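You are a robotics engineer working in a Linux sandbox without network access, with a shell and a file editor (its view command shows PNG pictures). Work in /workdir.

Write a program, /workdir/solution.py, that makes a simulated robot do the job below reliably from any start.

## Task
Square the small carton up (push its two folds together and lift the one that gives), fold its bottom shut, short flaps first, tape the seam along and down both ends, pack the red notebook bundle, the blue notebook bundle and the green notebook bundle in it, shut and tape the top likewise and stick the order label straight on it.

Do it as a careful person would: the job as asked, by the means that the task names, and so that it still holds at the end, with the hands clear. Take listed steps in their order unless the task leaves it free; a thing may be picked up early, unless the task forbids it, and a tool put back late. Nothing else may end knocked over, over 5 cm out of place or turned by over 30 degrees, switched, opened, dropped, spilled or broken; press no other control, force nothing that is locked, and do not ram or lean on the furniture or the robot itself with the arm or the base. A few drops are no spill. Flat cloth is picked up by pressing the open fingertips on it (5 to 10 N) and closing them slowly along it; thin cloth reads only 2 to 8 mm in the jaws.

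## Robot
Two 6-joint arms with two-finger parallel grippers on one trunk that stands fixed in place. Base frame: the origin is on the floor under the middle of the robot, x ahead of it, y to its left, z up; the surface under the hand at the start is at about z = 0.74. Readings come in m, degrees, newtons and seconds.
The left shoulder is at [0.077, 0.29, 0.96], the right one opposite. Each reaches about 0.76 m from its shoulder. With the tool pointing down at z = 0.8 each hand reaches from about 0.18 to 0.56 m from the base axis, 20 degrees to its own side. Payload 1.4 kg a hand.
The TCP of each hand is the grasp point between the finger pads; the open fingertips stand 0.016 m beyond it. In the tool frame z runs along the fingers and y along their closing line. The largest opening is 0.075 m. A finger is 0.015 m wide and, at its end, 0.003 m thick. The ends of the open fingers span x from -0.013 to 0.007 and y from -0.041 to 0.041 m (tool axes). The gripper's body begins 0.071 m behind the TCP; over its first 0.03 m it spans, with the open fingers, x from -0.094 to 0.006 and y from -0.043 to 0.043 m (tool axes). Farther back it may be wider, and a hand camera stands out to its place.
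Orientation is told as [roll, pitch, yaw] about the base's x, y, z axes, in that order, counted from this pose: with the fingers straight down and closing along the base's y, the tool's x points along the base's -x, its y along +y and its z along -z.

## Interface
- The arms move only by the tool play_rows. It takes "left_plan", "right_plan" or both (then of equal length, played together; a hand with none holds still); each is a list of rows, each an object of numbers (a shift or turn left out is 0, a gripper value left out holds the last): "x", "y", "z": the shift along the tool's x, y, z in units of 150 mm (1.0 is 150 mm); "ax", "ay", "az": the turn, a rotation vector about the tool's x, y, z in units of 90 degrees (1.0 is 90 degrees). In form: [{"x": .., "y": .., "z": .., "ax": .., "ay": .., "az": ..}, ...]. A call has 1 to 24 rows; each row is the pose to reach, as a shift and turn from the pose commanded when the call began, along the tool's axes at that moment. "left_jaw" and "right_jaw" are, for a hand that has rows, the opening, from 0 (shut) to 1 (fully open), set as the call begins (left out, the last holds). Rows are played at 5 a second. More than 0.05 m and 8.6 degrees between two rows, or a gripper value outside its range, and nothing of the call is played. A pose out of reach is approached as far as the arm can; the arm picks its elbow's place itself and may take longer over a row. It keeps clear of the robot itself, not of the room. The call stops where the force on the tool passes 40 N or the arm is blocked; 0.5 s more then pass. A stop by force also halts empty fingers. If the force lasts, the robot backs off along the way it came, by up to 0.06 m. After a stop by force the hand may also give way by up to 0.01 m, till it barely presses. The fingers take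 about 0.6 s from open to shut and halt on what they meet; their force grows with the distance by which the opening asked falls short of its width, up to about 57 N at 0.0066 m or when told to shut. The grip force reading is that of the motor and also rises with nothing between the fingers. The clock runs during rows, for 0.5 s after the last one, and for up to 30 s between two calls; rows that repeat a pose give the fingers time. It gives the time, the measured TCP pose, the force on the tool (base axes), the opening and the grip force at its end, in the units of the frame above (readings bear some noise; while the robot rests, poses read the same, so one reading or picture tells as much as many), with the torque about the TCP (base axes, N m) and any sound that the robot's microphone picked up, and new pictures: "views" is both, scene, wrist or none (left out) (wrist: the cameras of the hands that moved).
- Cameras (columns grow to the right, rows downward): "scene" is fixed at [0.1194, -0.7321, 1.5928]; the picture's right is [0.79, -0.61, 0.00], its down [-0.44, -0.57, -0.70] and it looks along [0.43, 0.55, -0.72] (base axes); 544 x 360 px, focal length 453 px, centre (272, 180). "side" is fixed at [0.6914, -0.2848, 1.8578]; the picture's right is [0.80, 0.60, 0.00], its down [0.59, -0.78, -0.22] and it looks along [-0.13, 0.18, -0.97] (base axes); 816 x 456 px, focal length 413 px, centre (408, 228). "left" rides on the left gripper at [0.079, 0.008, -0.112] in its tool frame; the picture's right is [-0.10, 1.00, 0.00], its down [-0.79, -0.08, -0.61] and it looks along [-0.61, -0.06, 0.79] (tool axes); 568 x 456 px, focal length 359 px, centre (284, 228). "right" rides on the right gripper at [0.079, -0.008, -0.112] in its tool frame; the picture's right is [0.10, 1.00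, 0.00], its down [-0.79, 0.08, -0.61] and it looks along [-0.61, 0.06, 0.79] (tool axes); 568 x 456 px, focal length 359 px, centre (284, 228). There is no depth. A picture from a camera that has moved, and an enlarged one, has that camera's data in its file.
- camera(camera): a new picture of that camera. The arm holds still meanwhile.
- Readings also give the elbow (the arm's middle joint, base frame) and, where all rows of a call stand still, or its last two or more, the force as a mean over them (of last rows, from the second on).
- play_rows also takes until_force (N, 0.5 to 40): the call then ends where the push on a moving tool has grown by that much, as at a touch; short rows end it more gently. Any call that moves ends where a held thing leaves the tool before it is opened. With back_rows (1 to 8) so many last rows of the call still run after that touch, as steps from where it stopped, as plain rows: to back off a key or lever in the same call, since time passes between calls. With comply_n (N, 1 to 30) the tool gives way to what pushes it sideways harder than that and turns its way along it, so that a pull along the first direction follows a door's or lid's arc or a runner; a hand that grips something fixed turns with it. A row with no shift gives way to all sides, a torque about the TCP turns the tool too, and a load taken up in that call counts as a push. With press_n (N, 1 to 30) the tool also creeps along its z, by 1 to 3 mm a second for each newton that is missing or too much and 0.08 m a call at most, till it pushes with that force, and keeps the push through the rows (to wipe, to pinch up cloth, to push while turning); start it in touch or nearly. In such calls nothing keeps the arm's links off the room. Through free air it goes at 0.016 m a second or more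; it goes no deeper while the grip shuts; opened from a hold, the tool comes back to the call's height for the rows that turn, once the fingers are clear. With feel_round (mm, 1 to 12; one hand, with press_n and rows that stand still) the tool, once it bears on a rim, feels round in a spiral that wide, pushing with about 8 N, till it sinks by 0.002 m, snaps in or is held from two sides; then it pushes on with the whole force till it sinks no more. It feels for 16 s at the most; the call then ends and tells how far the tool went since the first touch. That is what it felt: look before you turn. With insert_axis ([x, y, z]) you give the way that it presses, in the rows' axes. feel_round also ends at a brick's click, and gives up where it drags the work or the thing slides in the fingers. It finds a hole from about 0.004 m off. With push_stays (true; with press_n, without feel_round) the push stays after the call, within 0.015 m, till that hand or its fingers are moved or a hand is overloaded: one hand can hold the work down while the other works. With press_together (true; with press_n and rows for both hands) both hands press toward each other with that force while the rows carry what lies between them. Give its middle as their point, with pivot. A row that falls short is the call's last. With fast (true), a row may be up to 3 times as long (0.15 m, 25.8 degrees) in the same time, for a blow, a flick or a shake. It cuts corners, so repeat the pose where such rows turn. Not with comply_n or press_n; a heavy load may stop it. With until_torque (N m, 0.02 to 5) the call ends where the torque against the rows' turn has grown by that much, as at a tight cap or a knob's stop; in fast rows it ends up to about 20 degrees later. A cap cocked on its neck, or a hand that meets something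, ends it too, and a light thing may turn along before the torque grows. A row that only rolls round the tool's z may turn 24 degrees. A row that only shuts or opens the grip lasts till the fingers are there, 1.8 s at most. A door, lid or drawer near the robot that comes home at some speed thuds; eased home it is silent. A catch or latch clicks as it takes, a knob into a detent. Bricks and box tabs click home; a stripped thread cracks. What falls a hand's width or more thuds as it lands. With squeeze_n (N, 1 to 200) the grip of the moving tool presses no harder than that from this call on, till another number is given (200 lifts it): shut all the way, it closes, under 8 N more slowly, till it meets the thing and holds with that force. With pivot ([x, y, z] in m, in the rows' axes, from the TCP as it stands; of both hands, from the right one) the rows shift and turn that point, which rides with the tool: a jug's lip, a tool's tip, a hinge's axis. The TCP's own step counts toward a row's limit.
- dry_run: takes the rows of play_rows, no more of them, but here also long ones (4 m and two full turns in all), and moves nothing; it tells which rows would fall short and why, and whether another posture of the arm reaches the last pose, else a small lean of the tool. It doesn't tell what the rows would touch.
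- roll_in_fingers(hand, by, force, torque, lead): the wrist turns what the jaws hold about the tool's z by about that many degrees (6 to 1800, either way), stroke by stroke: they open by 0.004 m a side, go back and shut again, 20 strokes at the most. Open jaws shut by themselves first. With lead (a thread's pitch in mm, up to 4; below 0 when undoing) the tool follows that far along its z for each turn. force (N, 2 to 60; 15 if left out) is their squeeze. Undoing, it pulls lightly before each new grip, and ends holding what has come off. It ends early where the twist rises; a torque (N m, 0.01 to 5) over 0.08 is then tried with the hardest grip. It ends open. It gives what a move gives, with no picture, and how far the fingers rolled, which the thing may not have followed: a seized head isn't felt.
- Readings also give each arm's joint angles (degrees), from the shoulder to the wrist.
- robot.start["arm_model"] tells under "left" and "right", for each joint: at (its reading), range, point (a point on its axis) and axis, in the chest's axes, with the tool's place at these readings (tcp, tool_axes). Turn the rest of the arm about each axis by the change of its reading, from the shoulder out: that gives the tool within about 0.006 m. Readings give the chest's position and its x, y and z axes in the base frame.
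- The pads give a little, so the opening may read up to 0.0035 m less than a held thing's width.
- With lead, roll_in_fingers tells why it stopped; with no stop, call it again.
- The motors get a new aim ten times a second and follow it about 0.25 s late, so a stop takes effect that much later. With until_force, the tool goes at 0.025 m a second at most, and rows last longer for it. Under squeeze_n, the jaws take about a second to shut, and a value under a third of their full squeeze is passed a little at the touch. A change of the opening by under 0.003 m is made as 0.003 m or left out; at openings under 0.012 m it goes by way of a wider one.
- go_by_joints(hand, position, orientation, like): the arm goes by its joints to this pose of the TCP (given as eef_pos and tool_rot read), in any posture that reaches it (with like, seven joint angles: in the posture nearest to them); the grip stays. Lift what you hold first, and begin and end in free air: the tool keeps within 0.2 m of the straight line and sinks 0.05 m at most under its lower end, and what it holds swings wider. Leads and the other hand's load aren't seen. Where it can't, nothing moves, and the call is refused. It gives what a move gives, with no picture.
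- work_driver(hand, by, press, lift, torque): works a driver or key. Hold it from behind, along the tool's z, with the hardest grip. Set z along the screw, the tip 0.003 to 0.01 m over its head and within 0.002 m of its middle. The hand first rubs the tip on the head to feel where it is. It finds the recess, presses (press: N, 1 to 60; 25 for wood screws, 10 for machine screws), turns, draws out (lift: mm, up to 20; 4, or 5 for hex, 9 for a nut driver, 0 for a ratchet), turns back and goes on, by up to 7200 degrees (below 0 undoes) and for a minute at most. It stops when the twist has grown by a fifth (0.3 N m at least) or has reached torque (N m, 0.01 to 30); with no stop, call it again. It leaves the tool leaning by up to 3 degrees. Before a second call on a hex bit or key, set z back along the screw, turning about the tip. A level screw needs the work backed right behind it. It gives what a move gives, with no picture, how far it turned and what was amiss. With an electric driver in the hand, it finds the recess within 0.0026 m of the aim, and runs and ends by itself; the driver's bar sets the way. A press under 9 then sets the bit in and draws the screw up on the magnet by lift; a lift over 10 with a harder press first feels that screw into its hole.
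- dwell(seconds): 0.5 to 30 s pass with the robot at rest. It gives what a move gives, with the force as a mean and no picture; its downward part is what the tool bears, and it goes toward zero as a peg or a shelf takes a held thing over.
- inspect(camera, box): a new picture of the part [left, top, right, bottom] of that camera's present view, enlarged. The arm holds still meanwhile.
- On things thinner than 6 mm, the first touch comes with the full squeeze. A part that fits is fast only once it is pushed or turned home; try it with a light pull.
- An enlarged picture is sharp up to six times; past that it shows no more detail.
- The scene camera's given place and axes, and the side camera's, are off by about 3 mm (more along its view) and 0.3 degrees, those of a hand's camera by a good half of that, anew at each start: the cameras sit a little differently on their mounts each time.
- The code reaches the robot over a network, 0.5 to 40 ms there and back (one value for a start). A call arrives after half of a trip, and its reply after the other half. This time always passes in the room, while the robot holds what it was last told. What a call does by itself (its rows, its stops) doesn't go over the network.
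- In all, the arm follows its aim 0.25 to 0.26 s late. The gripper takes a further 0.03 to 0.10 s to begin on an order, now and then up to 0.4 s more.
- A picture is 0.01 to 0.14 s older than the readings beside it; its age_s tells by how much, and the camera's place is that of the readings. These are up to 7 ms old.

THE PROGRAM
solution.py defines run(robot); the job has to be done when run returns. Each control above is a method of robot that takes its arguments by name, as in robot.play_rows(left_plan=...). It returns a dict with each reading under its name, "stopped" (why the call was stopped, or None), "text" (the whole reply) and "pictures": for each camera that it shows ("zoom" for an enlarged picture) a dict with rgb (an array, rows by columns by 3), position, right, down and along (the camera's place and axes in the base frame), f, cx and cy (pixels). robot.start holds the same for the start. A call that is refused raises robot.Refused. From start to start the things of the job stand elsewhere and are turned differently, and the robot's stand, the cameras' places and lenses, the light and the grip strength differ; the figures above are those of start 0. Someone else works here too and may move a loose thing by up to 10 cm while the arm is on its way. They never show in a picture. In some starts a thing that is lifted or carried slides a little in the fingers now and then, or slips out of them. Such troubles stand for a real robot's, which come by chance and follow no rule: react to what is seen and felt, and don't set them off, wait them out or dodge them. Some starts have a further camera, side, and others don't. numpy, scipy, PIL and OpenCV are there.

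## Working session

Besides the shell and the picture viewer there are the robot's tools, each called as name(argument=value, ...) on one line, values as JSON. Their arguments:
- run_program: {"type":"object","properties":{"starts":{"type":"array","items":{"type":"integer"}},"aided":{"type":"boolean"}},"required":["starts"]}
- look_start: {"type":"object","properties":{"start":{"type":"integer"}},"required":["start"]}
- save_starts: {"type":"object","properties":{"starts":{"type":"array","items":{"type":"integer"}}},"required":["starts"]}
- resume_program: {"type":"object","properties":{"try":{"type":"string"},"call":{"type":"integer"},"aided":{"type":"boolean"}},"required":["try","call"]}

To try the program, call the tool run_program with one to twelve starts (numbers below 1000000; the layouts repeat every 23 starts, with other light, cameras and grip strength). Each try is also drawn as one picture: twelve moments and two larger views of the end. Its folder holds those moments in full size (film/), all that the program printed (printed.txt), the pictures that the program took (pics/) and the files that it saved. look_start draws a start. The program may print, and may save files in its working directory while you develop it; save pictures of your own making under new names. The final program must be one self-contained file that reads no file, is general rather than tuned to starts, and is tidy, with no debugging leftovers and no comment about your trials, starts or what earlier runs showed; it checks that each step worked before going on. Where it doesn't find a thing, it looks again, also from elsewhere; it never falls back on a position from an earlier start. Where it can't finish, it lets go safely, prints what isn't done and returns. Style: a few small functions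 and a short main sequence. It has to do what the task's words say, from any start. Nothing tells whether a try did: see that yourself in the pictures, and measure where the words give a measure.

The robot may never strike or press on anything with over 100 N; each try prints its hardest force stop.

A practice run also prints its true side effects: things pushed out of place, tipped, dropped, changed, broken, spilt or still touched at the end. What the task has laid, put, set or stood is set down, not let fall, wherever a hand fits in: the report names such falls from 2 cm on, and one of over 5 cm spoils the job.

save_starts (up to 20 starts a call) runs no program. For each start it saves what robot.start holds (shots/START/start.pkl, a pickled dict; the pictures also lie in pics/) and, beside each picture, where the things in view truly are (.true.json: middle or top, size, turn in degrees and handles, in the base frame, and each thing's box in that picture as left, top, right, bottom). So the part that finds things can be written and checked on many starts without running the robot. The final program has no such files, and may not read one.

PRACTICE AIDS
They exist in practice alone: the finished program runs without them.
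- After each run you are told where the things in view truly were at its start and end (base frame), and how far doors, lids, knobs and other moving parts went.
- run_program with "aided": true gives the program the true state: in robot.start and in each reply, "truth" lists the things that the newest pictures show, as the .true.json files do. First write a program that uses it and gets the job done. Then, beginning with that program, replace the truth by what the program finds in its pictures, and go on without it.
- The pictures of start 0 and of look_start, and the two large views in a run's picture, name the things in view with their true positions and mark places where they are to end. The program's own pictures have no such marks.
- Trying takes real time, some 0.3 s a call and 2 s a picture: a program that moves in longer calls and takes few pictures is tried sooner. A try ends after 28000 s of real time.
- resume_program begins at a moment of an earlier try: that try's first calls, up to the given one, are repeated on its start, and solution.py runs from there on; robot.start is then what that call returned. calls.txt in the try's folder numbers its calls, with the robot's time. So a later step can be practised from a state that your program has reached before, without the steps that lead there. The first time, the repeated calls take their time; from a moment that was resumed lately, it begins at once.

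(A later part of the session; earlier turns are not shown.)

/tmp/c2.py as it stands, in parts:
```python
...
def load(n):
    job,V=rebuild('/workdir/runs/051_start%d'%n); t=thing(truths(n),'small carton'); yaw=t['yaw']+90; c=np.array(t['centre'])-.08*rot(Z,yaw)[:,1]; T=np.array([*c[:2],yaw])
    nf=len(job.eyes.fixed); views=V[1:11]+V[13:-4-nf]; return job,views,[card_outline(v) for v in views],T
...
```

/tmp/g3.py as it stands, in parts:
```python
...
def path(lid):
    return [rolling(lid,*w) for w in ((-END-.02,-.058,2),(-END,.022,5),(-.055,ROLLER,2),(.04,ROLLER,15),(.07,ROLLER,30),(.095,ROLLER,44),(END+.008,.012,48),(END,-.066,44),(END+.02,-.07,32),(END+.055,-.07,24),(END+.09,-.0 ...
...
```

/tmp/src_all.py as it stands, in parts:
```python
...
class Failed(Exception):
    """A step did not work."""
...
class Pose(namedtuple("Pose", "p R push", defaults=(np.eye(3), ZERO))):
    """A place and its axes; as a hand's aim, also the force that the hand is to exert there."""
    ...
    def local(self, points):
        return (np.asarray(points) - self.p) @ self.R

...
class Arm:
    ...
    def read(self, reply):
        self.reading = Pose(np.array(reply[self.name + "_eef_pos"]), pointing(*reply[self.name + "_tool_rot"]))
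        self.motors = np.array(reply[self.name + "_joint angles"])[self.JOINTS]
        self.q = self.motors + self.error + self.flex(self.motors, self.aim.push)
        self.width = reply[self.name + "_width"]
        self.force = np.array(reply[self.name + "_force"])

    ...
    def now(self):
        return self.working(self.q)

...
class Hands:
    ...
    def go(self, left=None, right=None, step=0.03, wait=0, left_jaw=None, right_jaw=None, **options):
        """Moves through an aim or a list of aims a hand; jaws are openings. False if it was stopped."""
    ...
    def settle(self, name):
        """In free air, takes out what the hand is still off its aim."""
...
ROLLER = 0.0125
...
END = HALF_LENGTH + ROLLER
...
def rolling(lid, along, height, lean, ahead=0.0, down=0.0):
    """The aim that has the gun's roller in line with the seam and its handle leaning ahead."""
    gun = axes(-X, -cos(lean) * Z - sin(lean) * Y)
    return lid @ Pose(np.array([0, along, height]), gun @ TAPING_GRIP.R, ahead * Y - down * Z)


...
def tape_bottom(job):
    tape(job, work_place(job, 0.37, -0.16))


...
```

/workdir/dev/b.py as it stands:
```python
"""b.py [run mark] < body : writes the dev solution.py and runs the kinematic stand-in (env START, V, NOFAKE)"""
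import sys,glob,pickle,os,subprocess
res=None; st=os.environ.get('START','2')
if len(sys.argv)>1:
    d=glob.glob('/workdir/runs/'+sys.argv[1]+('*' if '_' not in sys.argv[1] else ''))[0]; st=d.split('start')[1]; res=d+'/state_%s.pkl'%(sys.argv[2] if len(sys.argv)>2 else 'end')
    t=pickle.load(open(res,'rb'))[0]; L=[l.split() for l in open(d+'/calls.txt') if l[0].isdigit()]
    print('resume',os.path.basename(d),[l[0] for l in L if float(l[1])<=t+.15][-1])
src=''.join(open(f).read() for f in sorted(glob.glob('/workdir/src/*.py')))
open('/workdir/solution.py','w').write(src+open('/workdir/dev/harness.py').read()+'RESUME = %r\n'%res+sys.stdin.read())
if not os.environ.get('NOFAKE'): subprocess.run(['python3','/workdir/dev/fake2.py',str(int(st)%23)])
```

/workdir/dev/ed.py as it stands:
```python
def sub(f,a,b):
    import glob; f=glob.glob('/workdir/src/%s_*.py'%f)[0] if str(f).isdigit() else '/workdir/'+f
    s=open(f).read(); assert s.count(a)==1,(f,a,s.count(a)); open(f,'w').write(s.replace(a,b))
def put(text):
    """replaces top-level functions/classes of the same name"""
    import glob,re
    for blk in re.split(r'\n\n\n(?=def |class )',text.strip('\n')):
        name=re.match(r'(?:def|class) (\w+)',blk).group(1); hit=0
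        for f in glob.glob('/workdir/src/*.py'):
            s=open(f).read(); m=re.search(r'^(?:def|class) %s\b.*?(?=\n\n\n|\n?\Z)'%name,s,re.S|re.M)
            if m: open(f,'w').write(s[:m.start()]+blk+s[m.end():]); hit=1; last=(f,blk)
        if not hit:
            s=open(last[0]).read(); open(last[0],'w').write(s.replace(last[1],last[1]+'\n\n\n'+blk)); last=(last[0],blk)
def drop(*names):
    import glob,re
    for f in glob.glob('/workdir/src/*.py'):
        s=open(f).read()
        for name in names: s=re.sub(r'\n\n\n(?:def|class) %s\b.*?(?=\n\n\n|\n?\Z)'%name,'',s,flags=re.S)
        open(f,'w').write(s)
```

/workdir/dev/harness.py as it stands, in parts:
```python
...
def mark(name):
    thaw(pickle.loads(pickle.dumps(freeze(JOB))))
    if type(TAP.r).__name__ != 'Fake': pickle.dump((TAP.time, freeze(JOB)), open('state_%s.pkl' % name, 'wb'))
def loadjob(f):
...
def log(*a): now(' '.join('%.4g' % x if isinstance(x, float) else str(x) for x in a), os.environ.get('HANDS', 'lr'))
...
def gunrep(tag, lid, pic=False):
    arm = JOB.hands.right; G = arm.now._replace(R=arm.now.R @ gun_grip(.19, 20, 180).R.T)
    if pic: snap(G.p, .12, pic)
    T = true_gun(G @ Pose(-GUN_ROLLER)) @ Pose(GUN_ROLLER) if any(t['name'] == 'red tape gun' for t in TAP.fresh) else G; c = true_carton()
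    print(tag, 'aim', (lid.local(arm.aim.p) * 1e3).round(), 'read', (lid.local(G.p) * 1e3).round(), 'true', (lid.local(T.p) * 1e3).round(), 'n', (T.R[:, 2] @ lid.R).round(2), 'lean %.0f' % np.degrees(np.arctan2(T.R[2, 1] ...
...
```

View /workdir/runs/080_start118/film.png

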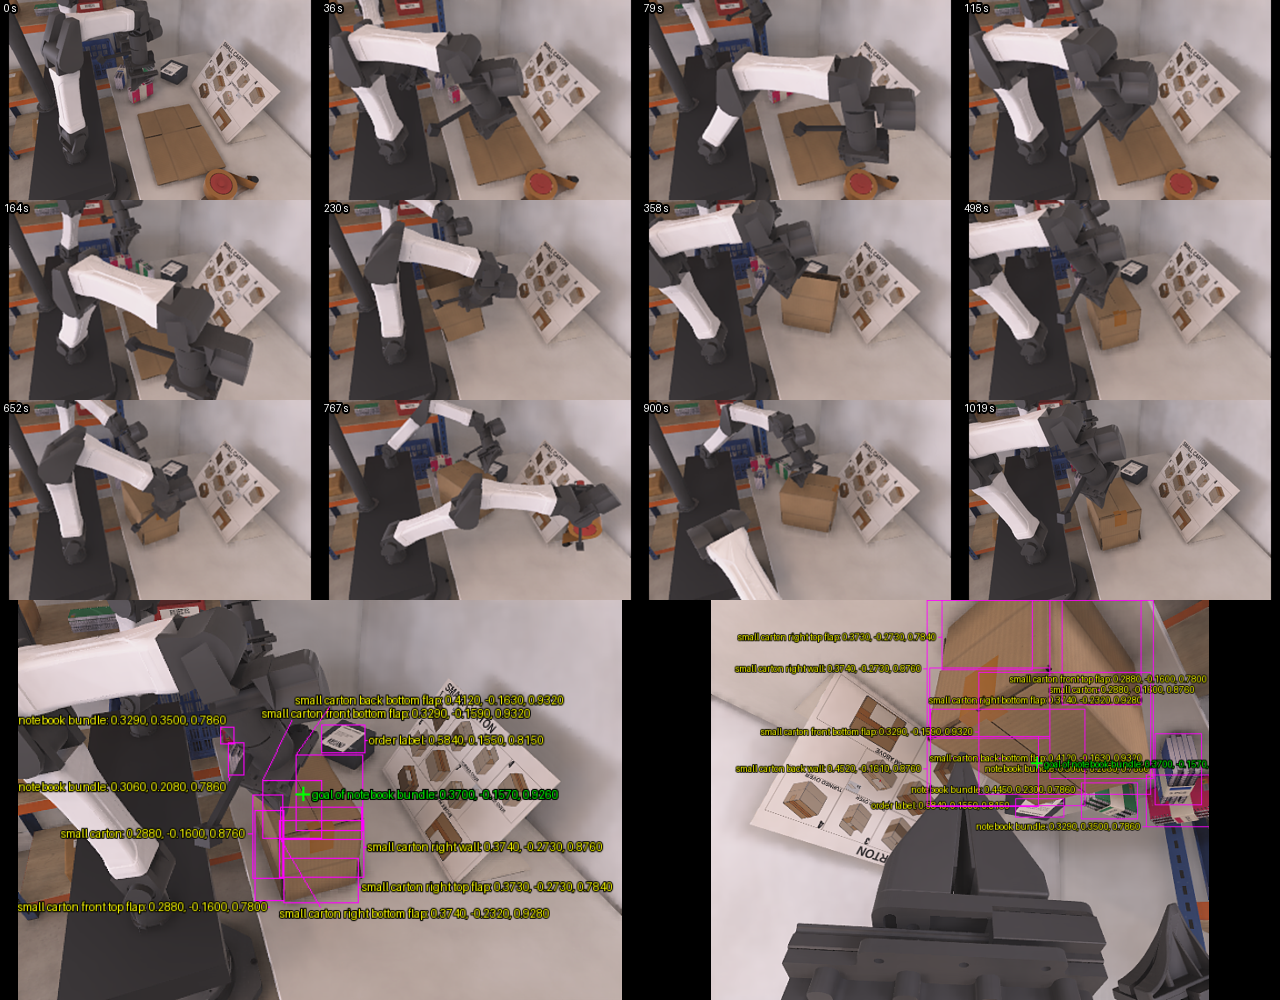

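```bash
cd /workdir && sed -n '/== 4/,$p' runs/080_start120/log.txt | cut -c1-250; echo ----; sed -n '/== 8/,$p' runs/080_start123/log.txt | cut -c1-250; echo; sed -n '/== 4/,/== 5/p' runs/080_start121/log.txt | cut -c1-250
```

```text
== 4 shut_flaps 290
short lbf=115 lw=88 rbf=110 [ 0.386 -0.052  0.876] (1.0, 90) l [0.389 0.003 0.91 ] e[ 4. -0.  3.] F[ 0. -3.  4.] r [ 0.393 -0.098  0.913] e[9. 0. 6.] F[-0.  1.  5.]
down lbf=113 lw=88 rbf=109 [ 0.385 -0.052  0.876] (1.0, 90) l [0.475 0.017 0.942] e[ -5.   3. -11.] F[ 3. -1.  8.] r [ 0.477 -0.113  0.942] e[ -3.  -4. -11.] F[5. 0. 5.]
trap kbf=52 ktf=-5 lbf=95 lw=87 rbf=96 [ 0.374 -0.05   0.876] (1.0, 90) l [0.456 0.022 0.94 ] e[-2. -7.  4.] F[ 2. -4.  9.] r [ 0.456 -0.119  0.936] e[-2.  6.  0.] F[2. 4. 8.]
tilt kbf=51 ktf=-5 lbf=94 lw=87 rbf=88 [ 0.375 -0.05   0.876] (1.0, 90) l [0.456 0.022 0.94 ] e[-2. -8.  4.] F[ 4. -3.  8.] r [ 0.455 -0.131  0.938] e[-3.  3. -1.] F[-2.  2.  6.]
pinch 0.0027 kbf=54 ktf=-3 lbf=94 lw=87 rbf=88 [ 0.376 -0.05   0.876] (1.0, 90) l [0.456 0.022 0.94 ] e[-2. -7.  4.] F[ 2. -4.  9.] r [ 0.455 -0.132  0.937] e[-1.  3.  1.] F[2. 1. 6.]
open kbf=54 ktf=-3 lbf=92 lw=87 rbf=88 [ 0.375 -0.05   0.876] (1.0, 90) l [0.459 0.028 0.946] e[ 1. -1.  3.] F[ 1. -1. -2.] r [ 0.454 -0.131  0.937] e[-2.  3.  0.] F[1. 2. 5.]
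out kbf=52 lbf=91 lw=87 rbf=88 [ 0.358 -0.039  0.881] (4.0, 90) l [0.439 0.064 0.956] e[-19. -35.   9.] F[  3. -13.  -2.] r [ 0.442 -0.121  0.938] e[-14.  14.   1.] F[1. 8. 3.]
before kbf=40 lbf=83 lw=87 rbf=89 [ 0.301 -0.069  0.924] (40.0, 74) l [ 0.316 -0.003  1.045] e[46. 54. 48.] F[ 3.  9. 17.] r [ 0.425 -0.125  0.943] e[-31.  10.   6.] F[-4. -3.  4.]
front kbf=53 ktf=9 lbf=89 lw=87 rbf=90 [ 0.35 -0.1   0.91] (28.0, 89) l [ 0.392 -0.012  1.009] e[32.  5. 77.] F[-7.  9. 29.] r [ 0.471 -0.154  0.919] e[ 15. -20. -18.] F[ 4. -1.  3.]
out kbf=44 lbf=84 lw=87 rbf=91 [ 0.36  -0.15   0.892] (32.0, 90) l [ 0.382 -0.033  0.974] e[ 22. -16.  42.] F[-1.  4. 12.] r [ 0.469 -0.194  0.949] e[3. 1. 4.] F[ 3. -1. -1.]
  NOTE 330 stopped in row 11 (left  the held thing left the tool; the commanded pose is now the measured one stopped in row 11 (left hand): the held thing left the tool; the commanded pose is now the measured one
  NOTE 335 stopped in row 19 (right the force on the tool passed its limit at 41 N (the readings are from after the stop); the commanded pose is now the measured one stopped in row 19 (right hand): the force on the tool passed its limit at 41 N (the 
shut kbf=6 fbf=-9 lbf=73 lw=90 rbf=60 [ 0.366 -0.072  0.89 ] (0.0, 90) l [0.375 0.068 0.913] e[0. 0. 0.] F[2. 5. 2.] r [ 0.454 -0.136  0.986] e[0. 0. 0.] F[ 0. -6.  6.]
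  fit_carton 343s [  0.383  -0.028 -42.     32.5  ] 0.62
  fit_carton 343s [  0.357  -0.025 -28.5    24.5  ] 0.65
  fit_carton 347s [  0.227  -0.115 -26.5   -16.875] 0.66
  fit_carton 347s [  0.242  -0.116 -42.5   -31.   ] 0.71
  find_carton 347s (0.385 -0.048 0.0) skew -0.6 False true [ 0.257 -0.096  0.95 ] [-38.0] kbf=-3 fbf=-3 ftf=22 lbf=60 lw=92 rbf=59
FAILED Failed('the carton does not stand as it should') ['steps', 'shut_flaps', 'expect_carton'] 1098
----
== 8 shut_flaps 836
short fbf=90 lbf=89 ltf=95 lw=87 rbf=89 rtf=93 [ 0.371 -0.029  0.797] (-1.0, 90) l [0.378 0.01  0.853] e[ 5. -3.  7.] F[-1.  0.  5.] r [ 0.377 -0.08   0.852] e[6. 0. 5.] F[ 0. -1.  5.]
down fbf=90 lbf=89 ltf=95 lw=87 rbf=89 rtf=95 [ 0.372 -0.029  0.797] (-1.0, 90) l [0.462 0.023 0.878] e[-6. -3.  4.] F[ 1.  3. 11.] r [ 0.46  -0.098  0.874] e[-6. -0.  0.] F[ 2. -3.  9.]
trap fbf=90 ftf=53 lbf=89 ltf=93 lw=87 rbf=89 rtf=90 [ 0.371 -0.029  0.797] (-1.0, 90) l [0.45  0.035 0.864] e[ 3. -6.  8.] F[ 4. -3.  8.] r [ 0.444 -0.109  0.861] e[1. 3. 4.] F[4. 3. 7.]
tilt kbf=90 fbf=90 ftf=53 lbf=89 ltf=93 lw=87 rbf=89 rtf=85 [ 0.371 -0.029  0.797] (-1.0, 90) l [0.449 0.035 0.863] e[ 2. -6.  7.] F[ 4. -4.  9.] r [ 0.441 -0.119  0.861] e[-2.  3.  2.] F[-3.  2.  4.]
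pinch 0.0026 kbf=90 fbf=90 ftf=56 lbf=89 ltf=94 lw=87 rbf=89 rtf=86 [ 0.371 -0.029  0.797] (-1.0, 90) l [0.449 0.036 0.863] e[ 2. -6.  7.] F[ 3. -2.  8.] r [ 0.441 -0.12   0.861] e[-0.  3.  4.] F[3. 5. 4.]
open fbf=90 ftf=56 lbf=89 ltf=88 lw=87 rbf=89 rtf=86 [ 0.371 -0.029  0.797] (-1.0, 90) l [0.45  0.04  0.872] e[ 2. -2.  9.] F[ 0. -1. -0.] r [ 0.441 -0.12   0.861] e[-0.  2.  4.] F[1. 3. 4.]
out fbf=90 ftf=56 lbf=89 ltf=88 lw=87 rbf=89 rtf=86 [ 0.371 -0.03   0.797] (-1.0, 90) l [0.446 0.113 0.864] e[-3.  1. -3.] F[ 1. -2. -4.] r [ 0.441 -0.119  0.86 ] e[-0.  3.  4.] F[1. 3. 5.]
before kbf=90 fbf=90 ftf=56 ltf=88 lw=87 rbf=89 rtf=86 [ 0.371 -0.03   0.797] (-1.0, 90) l [ 0.254 -0.042  0.917] e[-3. -1. -0.] F[ 0. -1.  3.] r [ 0.44  -0.119  0.859] e[-1.  3.  3.] F[-1.  1.  2.]
front kbf=90 ktf=90 ftf=56 lbf=89 ltf=89 lw=88 rbf=89 rtf=89 [ 0.383 -0.031  0.797] (-4.0, 90) l [ 0.347 -0.026  0.866] e[ -1. -23.  14.] F[ 2. -6.  8.] r [ 0.447 -0.124  0.859] e[ 5. -2.  3.] F[3. 1. 3.]
out kbf=90 ktf=90 fbf=90 ftf=31 lbf=89 ltf=89 lw=88 rtf=89 [ 0.383 -0.031  0.797] (-4.0, 90) l [ 0.346 -0.026  0.866] e[ -2. -23.  14.] F[ 0. -4.  9.] r [ 0.45  -0.181  0.867] e[1. 1. 1.] F[-2.  3.  1.]
shut kbf=90 ktf=90 ftf=73 lbf=89 ltf=90 lw=88 rbf=89 rtf=90 [ 0.383 -0.031  0.797] (-4.0, 90) l [ 0.346 -0.025  0.866] e[ -1. -22.  14.] F[ 2. -4. 10.] r [ 0.378 -0.074  0.862] e[-6.  0.  5.] F[-2. -2. 14.]
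  fit_carton 890s [ 0.385 -0.036 -4.625  1.25 ] 0.95
  fit_carton 890s [ 0.38  -0.034 -3.375  0.   ] 0.84
  find_carton 890s (0.385 -0.036 -4.6) skew 1.2 True true [ 0.383 -0.031  0.797] [-4.0] kbf=90 ktf=52 fbf=90 ftf=30 lbf=89 ltf=87 lw=88 rtf=88
== 9 tape_top 890
turned kbf=90 ktf=52 fbf=90 ftf=30 lbf=89 ltf=87 lw=88 rtf=88 [ 0.469 -0.11   0.797] (48.0, 90) l [ 0.384 -0.031  0.827] e[ 6. 22.  3.] F[-10.  12.   5.] r [ 0.56  -0.189  0.821] e[-3.  9. -3.] F[-4. -2.  0.]
  fit_carton 920s [ 0.471 -0.111 47.5    3.875] 0.91
  find_carton 920s (0.471 -0.111 47.5) skew 3.9 True true [ 0.469 -0.11   0.797] [49.0] kbf=90 ktf=52 fbf=90 ftf=30 lbf=89 ltf=87 lw=88 rtf=88
  sight_gun 924s 0.86
  seek 924s tape gun (0.499 -0.634 22.6)
  find_gun 924s true mid [ 0.36  -0.633  0.769] 21 [-0. -0.  1.] tail err [ 5. -5. -0.] 1 deg
handle 0.8928 kbf=90 ktf=72 fbf=90 ftf=50 lbf=89 ltf=88 lw=88 rtf=89 [ 0.47  -0.108  0.797] (47.0, 90) l [ 0.427 -0.116  0.865] e[-22. -25.   5.] F[-6. -3. 23.] r [ 0.314 -0.667  0.804] e[ 2. -2.  1.] F[-1.  2.  0.]
wall aim [   0. -126.  -58.] read [   8. -124.  -61.] true [   8. -121.  -57.] n [-1.   -0.03 -0.04] lean 4 c [  2.   3. -57.] kbf=90 ktf=72 fbf=90 ftf=50 lbf=89 ltf=88 lw=88 rtf=89 rip
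  NOTE 958 heard snap, rip None
wall aim [  -0. -126.  -35.] read [   6. -126.  -42.] true [   7. -123.  -37.] n [-1.   -0.02 -0.03] lean 4 c [  2.   2. -57.] kbf=90 ktf=72 fbf=90 ftf=50 lbf=89 ltf=88 lw=88 rtf=89 snap, rip
wall aim [  -0. -126.  -12.] read [   6. -127.  -19.] true [   7. -123.  -16.] n [-1.   -0.02 -0.03] lean 4 c [  2.   2. -57.] kbf=90 ktf=72 fbf=90 ftf=50 lbf=89 ltf=88 lw=88 rtf=89 rip
top aim [ -0. -60.  12.] read [ -25. -125.  -20.] true [ -28. -126.  -19.] n [-1.    0.07  0.06] lean 13 c [  2.   2. -57.] kbf=90 ktf=72 fbf=90 ftf=50 lbf=89 ltf=88 lw=88 rtf=89 
  NOTE 970 heard snap None
far aim [ 0. 98. 12.] read [-49. 102. -44.] true [-51. 107. -43.] n [-0.98 -0.02  0.17] lean 40 c [ 68.  81. -56.] kbf=90 ktf=46 fbf=90 ftf=39 lbf=89 ltf=87 lw=88 rtf=88 snap
edge aim [  0. 132. -25.] read [ 12. 121.   8.] true [-20. 128.  14.] n [-0.99  0.13  0.01] lean 49 c [ 68.  81. -56.] kbf=90 ktf=46 fbf=90 ftf=39 lbf=89 ltf=87 lw=88 rtf=88 
wall aim [  0. 126. -26.] read [-39.  58. -13.] true [-74.  67.  -2.] n [-0.95  0.26  0.15] lean 55 c [ 68.  81. -56.] kbf=90 ktf=46 fbf=90 ftf=39 lbf=89 ltf=87 lw=88 rtf=88 
wall aim [  0. 126. -46.] read [-39.  64. -27.] true [-75.  74. -16.] n [-0.96  0.26  0.14] lean 54 c [ 68. 149. -56.] kbf=90 ktf=46 fbf=90 ftf=39 lbf=89 ltf=87 lw=88 rtf=88 
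wall aim [  0. 126. -66.] read [-39.  64. -42.] true [-75.  74. -29.] n [-0.96  0.27  0.12] lean 54 c [ 68. 211. -56.] kbf=90 ktf=46 fbf=90 ftf=39 lbf=89 ltf=87 lw=88 rtf=88 
cut aim [ 30. 216. -70.] read [-17. 145. -73.] true [-55. 152. -60.] n [-0.95  0.24  0.22] lean 24 c [ 68. 272. -56.] kbf=90 ktf=47 fbf=90 ftf=39 lbf=89 ltf=88 lw=88 rtf=88 
  sight_gun 1014s 0.87
  seek 1014s tape gun (0.488 -0.619 25.8)
  find_gun 1014s true mid [ 0.346 -0.629  0.769] 23 [-0. -0.  1.] tail err [10. -5. -0.] 3 deg
hindrance 0 0 kbf=90 ktf=39 fbf=90 ftf=38 lbf=89 ltf=88 lw=88 rtf=88 [0.474 0.009 0.806] (27.0, 85) l [ 0.461 -0.02   0.924] e[-12.  12. -14.] F[-10.   2.  -4.] r [ 0.305 -0.569  1.013] e[ 2.  1. -1.] F[ 2. -4. -0.]
handle 0.7926 kbf=90 ktf=39 fbf=90 ftf=38 ltf=88 lw=88 rtf=88 [0.473 0.009 0.806] (27.0, 85) l [ 0.462 -0.02   0.923] e[-12.  12. -15.] F[-7.  1. -4.] r [ 0.298 -0.66   0.8  ] e[-1.  2. -3.] F[-2.  4. -2.]
  sight_gun 1040s 0.87
  seek 1040s tape gun (0.506 -0.652 19.5)
  find_gun 1040s true mid [ 0.363 -0.646  0.769] 18 [-0.  0.  1.] tail err [ 9. -4. -0.] 2 deg
  fit_carton 1046s [ 0.387  0.139  6.    54.   ] 0.48
  fit_carton 1046s [ 0.371  0.139 -1.5   32.25 ] 0.46
  fit_carton 1053s [  0.289   0.219  42.625 -11.75 ] 0.59
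  fit_carton 1053s [  0.286   0.222  41.5   -12.375] 0.60
  find_carton 1053s (0.471 -0.111 47.5) skew 3.9 False true [0.285 0.204 0.869] [63.0] kbf=89 ktf=-43 fbf=89 ftf=33 lbf=89 ltf=87 lw=88 rtf=83
FAILED Failed('the carton does not stand as it should') ['steps', 'tape_top', 'tape', 'expect_carton'] 1098

== 4 shut_flaps 291
short lbf=116 lw=87 rbf=112 [ 0.386 -0.051  0.876] (1.0, 90) l [ 0.383 -0.004  0.909] e[ 0. -4.  2.] F[ 0. -2.  5.] r [ 0.39  -0.101  0.911] e[7. 1. 4.] F[3. 2. 4.]
down lbf=113 lw=88 rbf=114 [ 0.387 -0.051  0.876] (1.0, 90) l [0.471 0.013 0.945] e[-7.  2. -9.] F[ 4. -0.  8.] r [ 0.472 -0.117  0.939] e[ -5.  -5. -15.] F[ 5. -1.  6.]
trap kbf=52 ktf=-4 lbf=96 lw=87 rbf=96 [ 0.379 -0.051  0.876] (0.0, 90) l [0.453 0.017 0.943] e[-3. -9.  7.] F[ 1. -2. 10.] r [ 0.456 -0.123  0.936] e[1. 4. 0.] F[ 0.  3. 10.]
tilt kbf=52 ktf=-3 lbf=95 lw=87 rbf=88 [ 0.379 -0.051  0.876] (0.0, 90) l [0.454 0.018 0.944] e[-1. -8.  8.] F[ 2. -2. 10.] r [ 0.45  -0.132  0.94 ] e[-6.  5.  1.] F[-5.  3.  5.]
pinch 0.0027 kbf=55 ktf=-3 lbf=95 lw=87 rbf=88 [ 0.38  -0.051  0.876] (0.0, 90) l [0.454 0.018 0.943] e[-2. -8.  7.] F[ 1. -2.  9.] r [ 0.45  -0.133  0.938] e[-4.  5.  1.] F[-2.  5.  6.]
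open kbf=55 lbf=94 lw=87 rbf=88 [ 0.378 -0.051  0.876] (0.0, 90) l [0.455 0.021 0.949] e[-0. -5.  5.] F[-0. -3. -1.] r [ 0.449 -0.133  0.938] e[-5.  5.  2.] F[-2.  3.  7.]
out kbf=55 lbf=86 lw=87 rbf=88 [ 0.381 -0.055  0.877] (0.0, 90) l [0.453 0.095 0.944] e[-3. -1. -3.] F[ 1. -1. -1.] r [ 0.451 -0.138  0.938] e[-3.  0.  2.] F[-1.  3.  6.]
before kbf=55 lbf=86 lw=87 rbf=88 [ 0.381 -0.056  0.877] (0.0, 90) l [ 0.264 -0.063  0.996] e[-4. -2. -1.] F[ 0. -1.  3.] r [ 0.452 -0.138  0.938] e[-3. -0.  1.] F[-0.  0.  2.]
front kbf=56 fbf=90 lbf=90 lw=87 rbf=90 [ 0.388 -0.058  0.876] (-2.0, 90) l [ 0.355 -0.045  0.946] e[ -2. -24.  14.] F[ 2. -4. 10.] r [ 0.456 -0.14   0.938] e[ 2. -2.  1.] F[ 2. -0.  3.]
out kbf=31 fbf=90 lbf=90 lw=87 rbf=90 [ 0.389 -0.058  0.876] (-2.0, 90) l [ 0.356 -0.045  0.946] e[ -2. -24.  14.] F[ 2. -3. 10.] r [ 0.463 -0.197  0.945] e[-1.  0. -1.] F[ 5. -4. -2.]
shut kbf=90 fbf=90 lbf=90 lw=87 rbf=90 [ 0.388 -0.058  0.876] (-2.0, 90) l [ 0.356 -0.045  0.946] e[ -2. -24.  14.] F[ 1. -3. 10.] r [ 0.406 -0.09   0.94 ] e[11.  1.  3.] F[ 1.  0. 12.]
  fit_carton 346s [ 0.387 -0.056 -2.812 -1.75 ] 0.93
  fit_carton 346s [ 0.388 -0.056 -3.812 -1.625] 0.79
  find_carton 346s (0.387 -0.056 -2.8) skew -1.8 True true [ 0.389 -0.055  0.876] [-2.0] kbf=50 fbf=52 lbf=88 lw=87 rbf=88
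== 5 tape_bottom 346
```

```bash
cd /workdir && sed -n '/== 1/,/== 3/p;/== 5/,$p' runs/080_start129/log.txt | cut -c1-250; cat dev/h.py
```

```text
== 1 make_room 82
  seek 84s red bundle (0.481 0.060 10.2)
  NOTE 109 heard thud None
== 2 square_up 109
  sight_gun 109s 0.86
  seek 109s tape gun (0.861 -0.599 16.0)
  find_gun 109s true mid [ 0.726 -0.587  0.769] 14 [0. 0. 1.] tail err [ 3. -3.  0.] 2 deg
hindrance 5 0  [ 0.534 -0.207  0.746] (21.0, 0) l [0.388 0.274 0.925] e[-2. -0. -2.] F[-2.  0. -4.] r [ 0.486 -0.48   1.052] e[ 3.  2. -1.] F[-11.   3.  -7.]
  NOTE 112 right hand out of reach, row 9 (row 9: the arm is stretched; short by 0.011 m and 2.0 degrees) None
handle 0.5346  [ 0.534 -0.207  0.746] (21.0, 0) l [0.388 0.274 0.925] e[0. 0. 0.] F[-1.  1. -2.] r [ 0.608 -0.616  0.79 ] e[-11.   8. -16.] F[-8.  6.  1.]
  sight_gun 136s 0.83
  seek 136s tape gun (0.571 -0.638 24.5)
  find_gun 136s true mid [ 0.436 -0.641  0.769] 24 [-0.  0.  1.] tail err [ 2. -4. -0.] 1 deg
  fit_flat 142s [ 0.531 -0.209 21.   ] 0.9540844518118461
slide 0.3931 [0, 0]  [ 0.534 -0.205  0.746] (21.0, 0) l [ 0.443 -0.029  0.748] e[ 4. -6.  1.] F[ 5.  0. -1.] r [ 0.581 -0.397  0.75 ] e[-4.  8. -0.] F[-10.   2.   4.]
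slid 0.3956  [ 0.46  -0.22   0.746] (0.0, 0) l [ 0.408 -0.024  0.748] e[ -2. -10.   1.] F[-0.  3. -1.] r [ 0.434 -0.419  0.75 ] e[24.  4. -1.] F[ 7. -5.  1.]
  fit_flat 167s [ 0.454 -0.221 -2.25 ] 0.9438589853443575
  sight_gun 171s 0.82
  seek 171s tape gun (0.571 -0.645 23.5)
  find_gun 171s true mid [ 0.436 -0.641  0.769] 24 [-0.  0.  1.] tail err [ 0. -7. -0.] 0 deg
  fit_flat 175s [ 0.456 -0.221 -1.5  ] 0.9457832714526209
8 -0.001088  [ 0.452 -0.221  0.757] (0.0, 3) l [ 0.435 -0.025  0.749] e[-12. -10.   3.] F[ 6.  6. -2.] r [ 0.438 -0.421  0.773] e[  1.   8. -12.] F[  4. -14.  -3.]
12 -0.003992 lw=10 [ 0.452 -0.221  0.758] (1.0, 0) l [ 0.435 -0.026  0.75 ] e[-12. -10.   3.] F[ 2. 14. -1.] r [ 0.44  -0.418  0.775] e[  3.  10. -10.] F[  1. -17.  -1.]
16 -0.005481 lw=11 [ 0.453 -0.22   0.76 ] (1.0, 0) l [ 0.432 -0.027  0.75 ] e[-15. -11.   3.] F[-3. 21. -1.] r [ 0.442 -0.417  0.779] e[  6.  10. -11.] F[  2. -18.  -0.]
12 -0.01333 lw=28 [ 0.451 -0.212  0.782] (1.0, 0) l [ 0.431 -0.026  0.749] e[-16. -10.   2.] F[ 6. 10. -5.] r [ 0.441 -0.402  0.822] e[ 4.  9. -8.] F[  3. -15.   2.]
135 lw=135 [ 0.473 -0.229  0.857] (0.0, 20) l [ 0.455 -0.151  0.83 ] e[ -5.   1. -14.] F[-1.  8. -0.] r [ 0.456 -0.308  0.897] e[-4.  5. -7.] F[ 1. -7.  1.]
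85 lw=89 [ 0.472 -0.259  0.824] (-2.0, 0) l [ 0.466 -0.131  0.751] e[ 6. -1.  5.] F[-4.  2.  2.] r [ 0.454 -0.378  0.909] e[-6. -1. -6.] F[-7.  8. -1.]
  fit_carton 216s [ 0.468 -0.261 -2.062 -1.125] 0.96
  find_carton 216s (0.468 -0.261 -2.1) skew -1.1 True true [ 0.472 -0.26   0.824] [-2.0] lw=88
== 3 stand_upside_down 216
== 5 tape_bottom 338
turned kbf=38 fbf=52 lbf=88 lw=87 rbf=88 [ 0.481 -0.128  0.877] (55.0, 90) l [ 0.385 -0.054  0.909] e[ 2. -1.  5.] F[-2.  2. -1.] r [ 0.576 -0.195  0.905] e[8. 3. 1.] F[ 1. -1. -2.]
  fit_carton 366s [ 0.476 -0.128 53.5   -0.5  ] 0.91
  find_carton 366s (0.476 -0.128 53.5) skew -0.5 True true [ 0.478 -0.128  0.876] [54.0] kbf=38 fbf=52 lbf=88 lw=87 rbf=88
  sight_gun 371s 0.83
  seek 371s tape gun (0.570 -0.640 24.5)
  find_gun 371s true mid [ 0.436 -0.641  0.769] 24 [-0.  0.  1.] tail err [ 1. -6. -0.] 1 deg
handle 0.7298 kbf=47 fbf=90 ftf=-3 lbf=89 lw=87 rbf=89 [ 0.49  -0.111  0.876] (53.0, 90) l [ 0.444 -0.106  0.947] e[-8.  4.  7.] F[-0. -1. 21.] r [ 0.384 -0.674  0.798] e[-1.  3. -5.] F[ 1. -3. -1.]
wall aim [  -0. -126.  -58.] read [   6. -126.  -59.] true [   3. -126.  -61.] n [-1.   -0.01 -0.03] lean 2 c [ 22.  -1. -58.] kbf=47 fbf=90 ftf=-3 lbf=89 lw=88 rbf=89 thud
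wall aim [  -0. -126.  -35.] read [   4. -126.  -38.] true [   0. -126.  -38.] n [-1.   -0.01 -0.03] lean 2 c [ 22.  -1. -58.] kbf=47 fbf=90 ftf=-3 lbf=89 lw=88 rbf=89 
wall aim [  -0. -126.  -12.] read [   5. -126.  -12.] true [   0. -127.  -13.] n [-1.   -0.01 -0.03] lean 3 c [ 22.  -1. -58.] kbf=47 fbf=90 ftf=-3 lbf=89 lw=88 rbf=89 
top aim [ -0. -60.  12.] read [ -20. -121.  -20.] true [ -28. -125.  -24.] n [-1.    0.06  0.05] lean 9 c [ 22.  -1. -58.] kbf=47 fbf=90 ftf=-3 lbf=89 lw=88 rbf=89 
far aim [ 0. 98. 12.] read [-36. 126. -46.] true [-40. 130. -51.] n [-0.99 -0.05  0.15] lean 35 c [ 98. 111. -58.] kbf=44 ktf=4 fbf=48 lbf=87 lw=90 rbf=87 
edge aim [ -0. 132. -25.] read [ 13. 128.   9.] true [  8. 129.   8.] n [-1.   -0.01 -0.07] lean 49 c [109. 105. -59.] kbf=44 ktf=13 fbf=48 ftf=-8 lbf=87 lw=90 rbf=87 
wall aim [ -0. 126. -26.] read [-20.  79.   4.] true [-27.  78.   5.] n [-0.99  0.12  0.  ] lean 53 c [110. 105. -59.] kbf=44 ktf=13 fbf=48 ftf=-8 lbf=87 lw=90 rbf=87 
wall aim [ -0. 126. -46.] read [-30.  71. -13.] true [-40.  70. -12.] n [-0.99  0.15  0.02] lean 54 c [110. 151. -59.] kbf=44 ktf=13 fbf=48 ftf=-9 lbf=87 lw=90 rbf=87 
wall aim [ -0. 126. -66.] read [-23.  73. -36.] true [-31.  72. -33.] n [-0.99  0.14  0.  ] lean 53 c [110. 207. -59.] kbf=44 ktf=13 fbf=48 ftf=-9 lbf=87 lw=90 rbf=87 
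cut aim [ 30. 216. -70.] read [ -4. 160. -72.] true [-16. 154. -72.] n [-0.99  0.14  0.07] lean 22 c [114. 258. -60.] kbf=44 ktf=15 fbf=48 ftf=-11 lbf=87 lw=90 rbf=87 
fallen 0.85 0.83 kbf=39 ktf=4 fbf=26 lbf=86 lw=89 [0.454 0.022 0.892] (24.0, 106) l [ 0.467 -0.045  1.025] e[-5.  5.  7.] F[-1.  0. -2.] r [ 0.43  -0.453  1.038] e[ -7.   3. -10.] F[10. -2.  4.]
  sight_gun 472s 0.85
  seek 472s tape gun (0.558 -0.604 37.1)
  find_gun 472s true mid [ 0.429 -0.639  0.769] 34 [0. 0. 1.] tail err [ 3. -5.  0.] 3 deg
hindrance 0 0 kbf=39 ktf=4 fbf=26 lbf=86 lw=89 [0.454 0.022 0.892] (24.0, 106) l [ 0.467 -0.045  1.025] e[-5.  5.  7.] F[-1.  0. -2.] r [ 0.43  -0.453  1.038] e[ -7.   3. -10.] F[10. -2.  4.]
handle 0.6415 kbf=39 ktf=4 fbf=26 lbf=86 lw=89 [0.454 0.022 0.892] (24.0, 106) l [ 0.466 -0.045  1.024] e[-5.  5.  6.] F[-4.  2. -3.] r [ 0.38  -0.683  0.801] e[-1.  0. -2.] F[ 1. -4.  0.]
  sight_gun 507s 0.84
  seek 507s tape gun (0.569 -0.641 24.8)
  find_gun 507s true mid [ 0.433 -0.646  0.769] 23 [ 0. -0.  1.] tail err [ 3. -4.  0.] 1 deg
  fit_carton 514s [ 0.296  0.094 38.5   18.   ] 0.54
  fit_carton 514s [ 0.276  0.072 63.625  6.   ] 0.55
  fit_carton 521s [  0.298   0.213 122.625 -20.75 ] 0.66
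  fit_carton 521s [  0.266   0.184  84.625 -13.   ] 0.56
  find_carton 521s (0.476 -0.128 53.5) skew -0.5 False true [0.296 0.272 0.994] [30.0] kbf=38 ktf=4 fbf=12 lbf=85 lw=89 rbf=86
FAILED Failed('the carton does not stand as it should') ['steps', 'tape_bottom', 'tape', 'expect_carton'] 1098
"""h.py run t0 t1 [names...] : history of a run"""
import sys,pickle,numpy as np
np.set_printoptions(precision=3,suppress=True,linewidth=200)
H=pickle.load(open('/workdir/runs/%s/hist.pkl'%sys.argv[1],'rb'))
for t,stack,T,r in H:
    if float(sys.argv[2])<=t<=float(sys.argv[3]):
        s='%.1f %s'%(t,'>'.join(n for n in stack[1:] if n not in('go','play','both','call','steps','g'))[-34:])
        for n in sys.argv[4:]:
            if n in 'lr': h={'l':'left','r':'right'}[n]; s+=' %s%s w%.4f F%s'%(n,np.array(r[h+'_eef_pos']),r[h+'_width'],np.round(r[h+'_force']))
            elif n=='h': s+=' '+' '.join(''.join(w[0] if w != 'back' else 'k' for w in x['name'].split()[2:]) + '=%d' % x['now'] for x in sorted(T, key=lambda x: x['name']) if 'now' in x and abs(x['now']) > 2.9 and 'right wall' not in x['name'] and 'back wall' not in x['name'])
            else:
                for x in T:
                    if x['name'].endswith(n): s+=' | %s y%s t%s'%(np.array(x['centre']),x.get('yaw'),x.get('tilt'))
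        print(s,r.get('heard') or '')
```

```bash
cd /workdir && cat > dev/fl.py <<'E'
"""fl.py runs... : summary of flap shutting"""
import sys,glob,re
for r in sys.argv[1:]:
  for d in sorted(glob.glob('/workdir/runs/%s_*'%r)):
    try: L=open(d+'/log.txt').read().split('\n')
    except: continue
    out=None
    for l in L:
        w=l.split(' ')[0]
        def c(): 
            m=re.search(r'\[ ?([-\d.]+) +([-\d.]+) +([-\d.]+) *\] \(([-\d.]+)',l); return [float(x) for x in m.groups()] if m else [0]*4
        def hin(ks): return '/'.join((re.search(k+tb+r'f=(-?\d+)',l) or [0,'0'])[1] for k in ks)
        def err(h): 
            m=re.search(' '+h+r' \[.*?\] e\[(.*?)\]',l); return ','.join('%d'%float(x) for x in m[1].split())
        if w=='short': c0=c(); tb='b' if c0[2]>.85 else 't'; out='%s %s'%(d.split('/')[-1],tb); n=0; bk,fr=('k','f') if tb=='b' else ('f','k')
        if out and w in('trap','out','front','shut'):
            if w=='out':
                n+=1
                if n>1: continue
            out+=' | %s %s (%d,%d,%d)'%(w[0],hin({'trap':bk+'lr','out':bk+'l','front':fr,'shut':bk}[w]),*[round(1e3*(a-b)) for a,b in zip(c()[:2],c0)],c()[3]-c0[3])
            if w=='out': out+=' e'+err('l')
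            if w=='front': out+=' e'+err('r')
        if out and 'find_carton' in l: print(out,'|',hin(bk+fr)); out=None
E
python3 dev/fl.py 072 073 074 075 076 080; grep -h "^top" runs/07[3-6]*/log.txt runs/080*/log.txt | sed -E 's/.*read (\[.*\]) true.*/\1/' | tr '\n' ' '
```

```text
074_start104 b | t 18/109/109 (0,1,-1) | t 37/100/101 (-2,1,-1) | t 53/96/94 (-8,1,0) | o 49/87 (-13,36,-2) e-8,-18,7 | f 90 (7,13,-5) e7,-4,0 | s 90 (7,13,-5) | 50/52
074_start105 b | t 15/109/109 (1,3,-2) | t 34/100/101 (-3,5,-2) | t 52/95/97 (-6,4,-2) | o 48/91 (-19,26,-2) e-18,-31,12 | f 9 (22,-56,8) e36,-30,5 | s 14 (-7,-16,-12) | 15/7
074_start107 b | t 19/110/108 (-2,-2,0) | t 37/102/101 (-5,-2,0) | t 52/97/96 (-14,-1,1) | o 47/85 (-19,39,-2) e-7,-9,7 | f 21 (15,-51,12) e38,-34,-3 | s 16 (-10,-19,-11) | 16/12
075_start104 b | t 53/95/96 (-5,2,-1) | o 56/86 (-1,-2,-1) e1,-2,-1 | f 90 (6,-4,-3) e4,-2,3 | s 90 (6,-4,-3) | 50/52
075_start105 b | t 51/95/97 (-7,1,-1) | o 55/86 (-3,-2,-1) e-2,0,-2 | f 90 (7,-6,-4) e2,-3,3 | s 90 (7,-6,-4) | 50/52
075_start106 b | t 51/95/95 (-6,2,-2) | o 56/86 (-1,-5,-3) e1,-1,-2 | f 90 (4,-5,-4) e1,0,7 | s 90 (4,-5,-4) | 50/52
075_start107 b | t 52/97/95 (-13,0,-1) | o 55/85 (-13,-1,-1) e-4,0,-2 | f 90 (5,-6,-5) e3,-1,0 | s 90 (5,-6,-5) | 50/52
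075_start108 b | t 52/96/96 (-8,0,-2) | o 56/86 (-5,-1,-2) e1,-2,5 | f 90 (2,-3,-4) e2,1,2 | s 90 (2,-3,-4) | 50/52
075_start109 b | t 52/96/96 (-8,-1,1) | o 56/86 (-5,-3,1) e0,-1,-3 | f 90 (8,-6,-2) e7,-3,1 | s 90 (6,-6,-2) | 50/52
075_start110 b | t 52/97/96 (-12,0,-1) | o 56/86 (-12,-3,-1) e1,-1,0 | f 90 (-2,-5,-3) e-2,-5,2 | s 90 (-2,-5,-3) | 50/52
075_start111 b | t 51/95/96 (-11,2,-1) | o 55/85 (-9,0,-1) e0,1,0 | f 90 (3,-3,-3) e3,2,1 | s 90 (3,-3,-4) | 50/52
076_start107 b | t 54/95/93 (-9,0,-1) | o 56/86 (-3,-4,-2) e1,2,-1 | f 90 (1,-3,-3) e-1,3,2 | s 90 (1,-3,-3) | 50/52
076_start111 b | t 52/95/96 (-9,1,-1) | o 55/86 (-6,-2,-1) e-1,0,-3 | f 90 (9,-5,-4) e6,-1,1 | s 90 (8,-5,-4) | 50/52
076_start111 t | t 53/93/91 (0,1,0) | o 56/88 (-1,0,0) e-2,0,-5 | f 90 (6,-4,-1) e2,3,3 | s 90 (6,-4,-1) | 50/52
076_start112 b | t 52/96/96 (-6,0,0) | o 55/86 (-9,1,0) e-1,-1,-1 | f 90 (6,-4,-3) e5,-1,0 | s 90 (6,-5,-3) | 50/52
076_start112 t | t 52/93/95 (-1,0,0) | o 55/88 (-1,-1,0) e-2,2,0 | f 90 (0,-2,0) e0,3,2 | s 90 (0,-2,0) | 50/52
076_start113 b | t 51/95/97 (-9,1,0) | o 55/86 (-6,-1,0) e0,2,-1 | f 90 (8,-3,-3) e6,-1,2 | s 90 (7,-3,-4) | 50/52
076_start113 t | t 53/95/92 (-2,0,0) | o 56/88 (-2,0,0) e0,3,-1 | f 90 (4,-1,-2) e4,1,4 | s 90 (4,-1,-2) | 50/52
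076_start114 b | t 52/95/95 (-8,0,-2) | o 55/85 (-4,-3,-2) e-2,-2,-3 | f 90 (3,-2,-4) e4,-3,0 | s 90 (2,-2,-4) | 50/52
076_start114 t | t 53/94/90 (0,0,0) | o 56/88 (0,0,0) e-4,0,-5 | f 90 (3,-2,-1) e3,0,1 | s 90 (3,-2,-1) | 50/52
076_start115 b | t 53/97/95 (-8,1,-2) | o 55/86 (-4,-2,-3) e0,1,-3 | f 90 (1,-5,-4) e3,-4,2 | s 90 (2,-5,-4) | 50/52
076_start115 t | t 53/95/91 (-1,0,0) | o 56/88 (-1,0,0) e-2,3,-3 | f 90 (1,-1,0) e2,0,4 | s 90 (1,-1,0) | 50/52
076_start116 b | t 52/95/96 (-11,0,-2) | o 55/87 (-6,-4,-3) e0,1,-3 | f 90 (2,-3,-4) e3,-4,-3 | s 90 (2,-3,-4) | 50/52
076_start116 t | t 54/91/88 (-3,0,0) | o 56/88 (-2,0,0) e-1,0,-4 | f 90 (3,-1,-1) e1,-2,-1 | s 90 (3,-1,-1) | 50/52
080_start117 b | t 52/96/96 (-9,0,-1) | o 57/86 (-3,-2,-1) e-1,0,-2 | f 90 (6,-4,-4) e5,0,2 | s 90 (7,-4,-4) | 50/52
080_start117 t | t 53/93/93 (-1,0,1) | o 57/88 (-1,0,0) e-2,-1,-2 | f 90 (1,-1,0) e0,4,2 | s 90 (1,-1,0) | 50/52
080_start118 b | t 52/95/94 (-10,-1,0) | o 57/86 (-4,-4,-1) e-2,1,0 | f 90 (4,-6,-3) e4,0,4 | s 90 (4,-6,-3) | 50/52
080_start119 b | t 52/95/97 (-8,1,-2) | o 55/87 (-4,-1,-2) e-3,-1,-2 | f 90 (0,-2,-3) e2,-3,0 | s 90 (0,-3,-4) | 50/52
080_start119 t | t 53/94/95 (0,0,-1) | o 57/88 (0,-1,-1) e-6,2,-10 | f 90 (1,-3,-2) e-3,-1,2 | s 90 (1,-3,-2) | 50/52
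080_start120 b | t 52/95/96 (-12,2,0) | o 52/91 (-28,13,3) e-19,-35,9 | f 0 (-36,-48,27) e15,-20,-18 | s 6 (-20,-20,-1) | -3/-3
080_start121 b | t 52/96/96 (-7,0,-1) | o 55/86 (-5,-4,-1) e-3,-1,-3 | f 90 (2,-7,-3) e2,-2,1 | s 90 (2,-7,-3) | 50/52
080_start121 t | t 53/95/94 (-2,0,-1) | o 56/88 (-2,0,-1) e-6,2,-10 | f 90 (0,-2,-1) e-2,-1,1 | s 90 (0,-2,-1) | 50/52
080_start122 b | t 51/95/96 (-13,0,0) | o 56/86 (-7,-4,-1) e-5,-3,-3 | f 90 (6,-6,-3) e6,-5,3 | s 90 (6,-6,-3) | 50/52
080_start122 t | t 53/92/95 (0,0,0) | o 56/88 (0,0,0) e-5,-3,-1 | f 90 (8,-4,-2) e5,-3,3 | s 90 (8,-4,-2) | 50/52
080_start123 b | t 51/95/97 (-11,3,-1) | o 54/85 (-7,-1,-1) e-4,1,0 | f 90 (4,-6,-4) e2,-3,1 | s 90 (4,-6,-4) | 50/52
080_start123 t | t 53/93/90 (0,0,0) | o 56/88 (0,-1,0) e-3,1,-3 | f 90 (12,-2,-3) e5,-2,3 | s 73 (12,-2,-3) | 30/52
080_start129 b | t 52/94/94 (-5,3,-2) | o 57/86 (-1,-3,-2) e1,0,-1 | f 90 (7,-4,-4) e1,-2,6 | s 75 (8,-5,-4) | 38/52
[ -5. -66.  11.] [  3. -72.  11.] [ -6. -70.  15.] [  3. -79.   8.] [  2. -68.   9.] [ -1. -71.   9.] [  2. -86.  11.] [   2. -104.   13.] [ -5. -70.   6.] [ -9. -68.   4.] [ -5. -44.   7.] [ -3. -45.   5.] [  0. -47.  10.] [  1. -46.   8.] [ -3. -39.  11.] [  6. -41.  10.] [  3. -44.  12.] [  1. -42.   9.] [  0. -41.  11.] [  3. -43.  11.] [  4. -48.  13.] [  1. -38.   5.] [  1. -42.   7.] [  3. -47.   8.] [  1. -48.  13.] [ -1. -43.   7.] [ -25. -123.  -24.] [ -11. -125.  -13.] [ -18. -123.  -21.] [ -20. -123.  -25.] [  6. -49.  11.] [ -3. -40.   7.] [ -1. -45.   9.] [  4. -46.   7.] [  5. -50.  11.] [  9. -53.  10.] [ -1. -42.   9.] [ -14. -123.  -20.] [  1. -47.   8.] [ -25. -125.  -20.] [ -20. -121.  -20.] 
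```

```bash
cd /workdir && cp -r src /tmp/src_080 && cat > /tmp/b3.py <<'E'
def tape_first_end(job, lid):
    hands = job.hands
    print('trim0', hands.right.trim)
    hands.settle("right")
    print('trim', hands.right.trim, hands.right.q); gunrep('settled', lid)
    for height in (-0.058, -0.035, -0.012):
        hands.go(right=rolling(lid, -END, height, 2, 5), step=0.008)
        gunrep('wall', lid)
        lid = lid @ Pose(max(0, lid.local(hands.right.now.p)[1] + END) * Y)
    for aim in [rolling(lid, -END, -0.008, 2), rolling(lid, -END, 0.022, 5), rolling(lid, -0.105, 0.022, 8),
                    rolling(lid, -0.1, ROLLER, 8, 0, 7), rolling(lid, -0.06, ROLLER, 2, 2, 7)]:
        hands.go(right=aim, step=0.008)
        gunrep('top', lid); print('   ', hands.right.q, hands.right.aim_q - hands.right.q, hands.right.force @ lid.R); log('')
    raise Failed('x')
def body(job): tape_bottom(job)
E
NOFAKE=1 python3 dev/b.py 080_start118 turned0 < /tmp/b3.py; grep -n "turned\|^==" runs/080_start118/log.txt | cut -c1-60; python3 - <<'E'
import pickle
H=pickle.load(open('/workdir/runs/080_start118/hist.pkl','rb'))
for i,(t,s,T,r) in enumerate(H):
    if 340<t<375: print(i,t,s[-4:])
E
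```

```text
resume 080_start118 532
1:== 0 survey 0
10:== 1 make_room 84
12:== 2 square_up 109
34:== 3 stand_upside_down 209
45:== 4 shut_flaps 272
60:== 5 tape_bottom 328
61:turned kbf=50 fbf=52 lbf=88 lw=87 rbf=88 [ 0.48  -0.124  
85:turned kbf=90 fbf=89 lbf=89 lw=87 rbf=89 [ 0.369 -0.16   
89:turned kbf=90 fbf=89 lbf=89 lw=87 rbf=89 [ 0.479 -0.117  
113:turned kbf=90 fbf=89 lbf=89 lw=87 rbf=89 [ 0.369 -0.159 
117:turned kbf=90 fbf=89 lbf=89 lw=87 rbf=89 [ 0.48  -0.118 
146:turned kbf=90 fbf=89 lbf=89 lw=87 rbf=89 [ 0.37  -0.163 
150:turned kbf=90 fbf=89 lbf=89 lw=87 rbf=89 [ 0.477 -0.115 
174:turned kbf=90 fbf=89 lbf=89 lw=87 rbf=89 [ 0.37  -0.16  
166 345.0 ['turn_carton', 'both', 'go', 'play']
167 346.4 ['turn_carton', 'both', 'go', 'play']
168 349.7 ['turn_carton', 'both', 'go', 'play']
169 354.7 ['look', 'swing', 'go', 'play']
170 358.3 ['look', 'swing', 'go', 'play']
171 363.4 ['look', 'swing', 'go', 'play']
172 365.6 ['hold_flaps_down', 'swing', 'go', 'play']
173 366.5 ['hold_flaps_down', 'settle', 'go', 'play']
174 367.2 ['hold_flaps_down', 'settle', 'go', 'play']
175 368.2 ['hold_flaps_down', 'settle', 'go', 'play']
176 371.2 ['tape', 'hold_flaps_down', 'go', 'play']
```

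```bash
cd /workdir && python3 - <<'E'
import sys; sys.path.insert(0,'dev')
from ed import *
sub('dev/harness.py',"if type(TAP.r).__name__ != 'Fake': pickle.dump((TAP.time","if type(TAP.r).__name__ != 'Fake' and not os.path.exists('state_%s.pkl' % name): pickle.dump((TAP.time")
E
NOFAKE=1 python3 dev/b.py 080_start118 5 < /tmp/b3.py
```

```text
resume 080_start118 218
```

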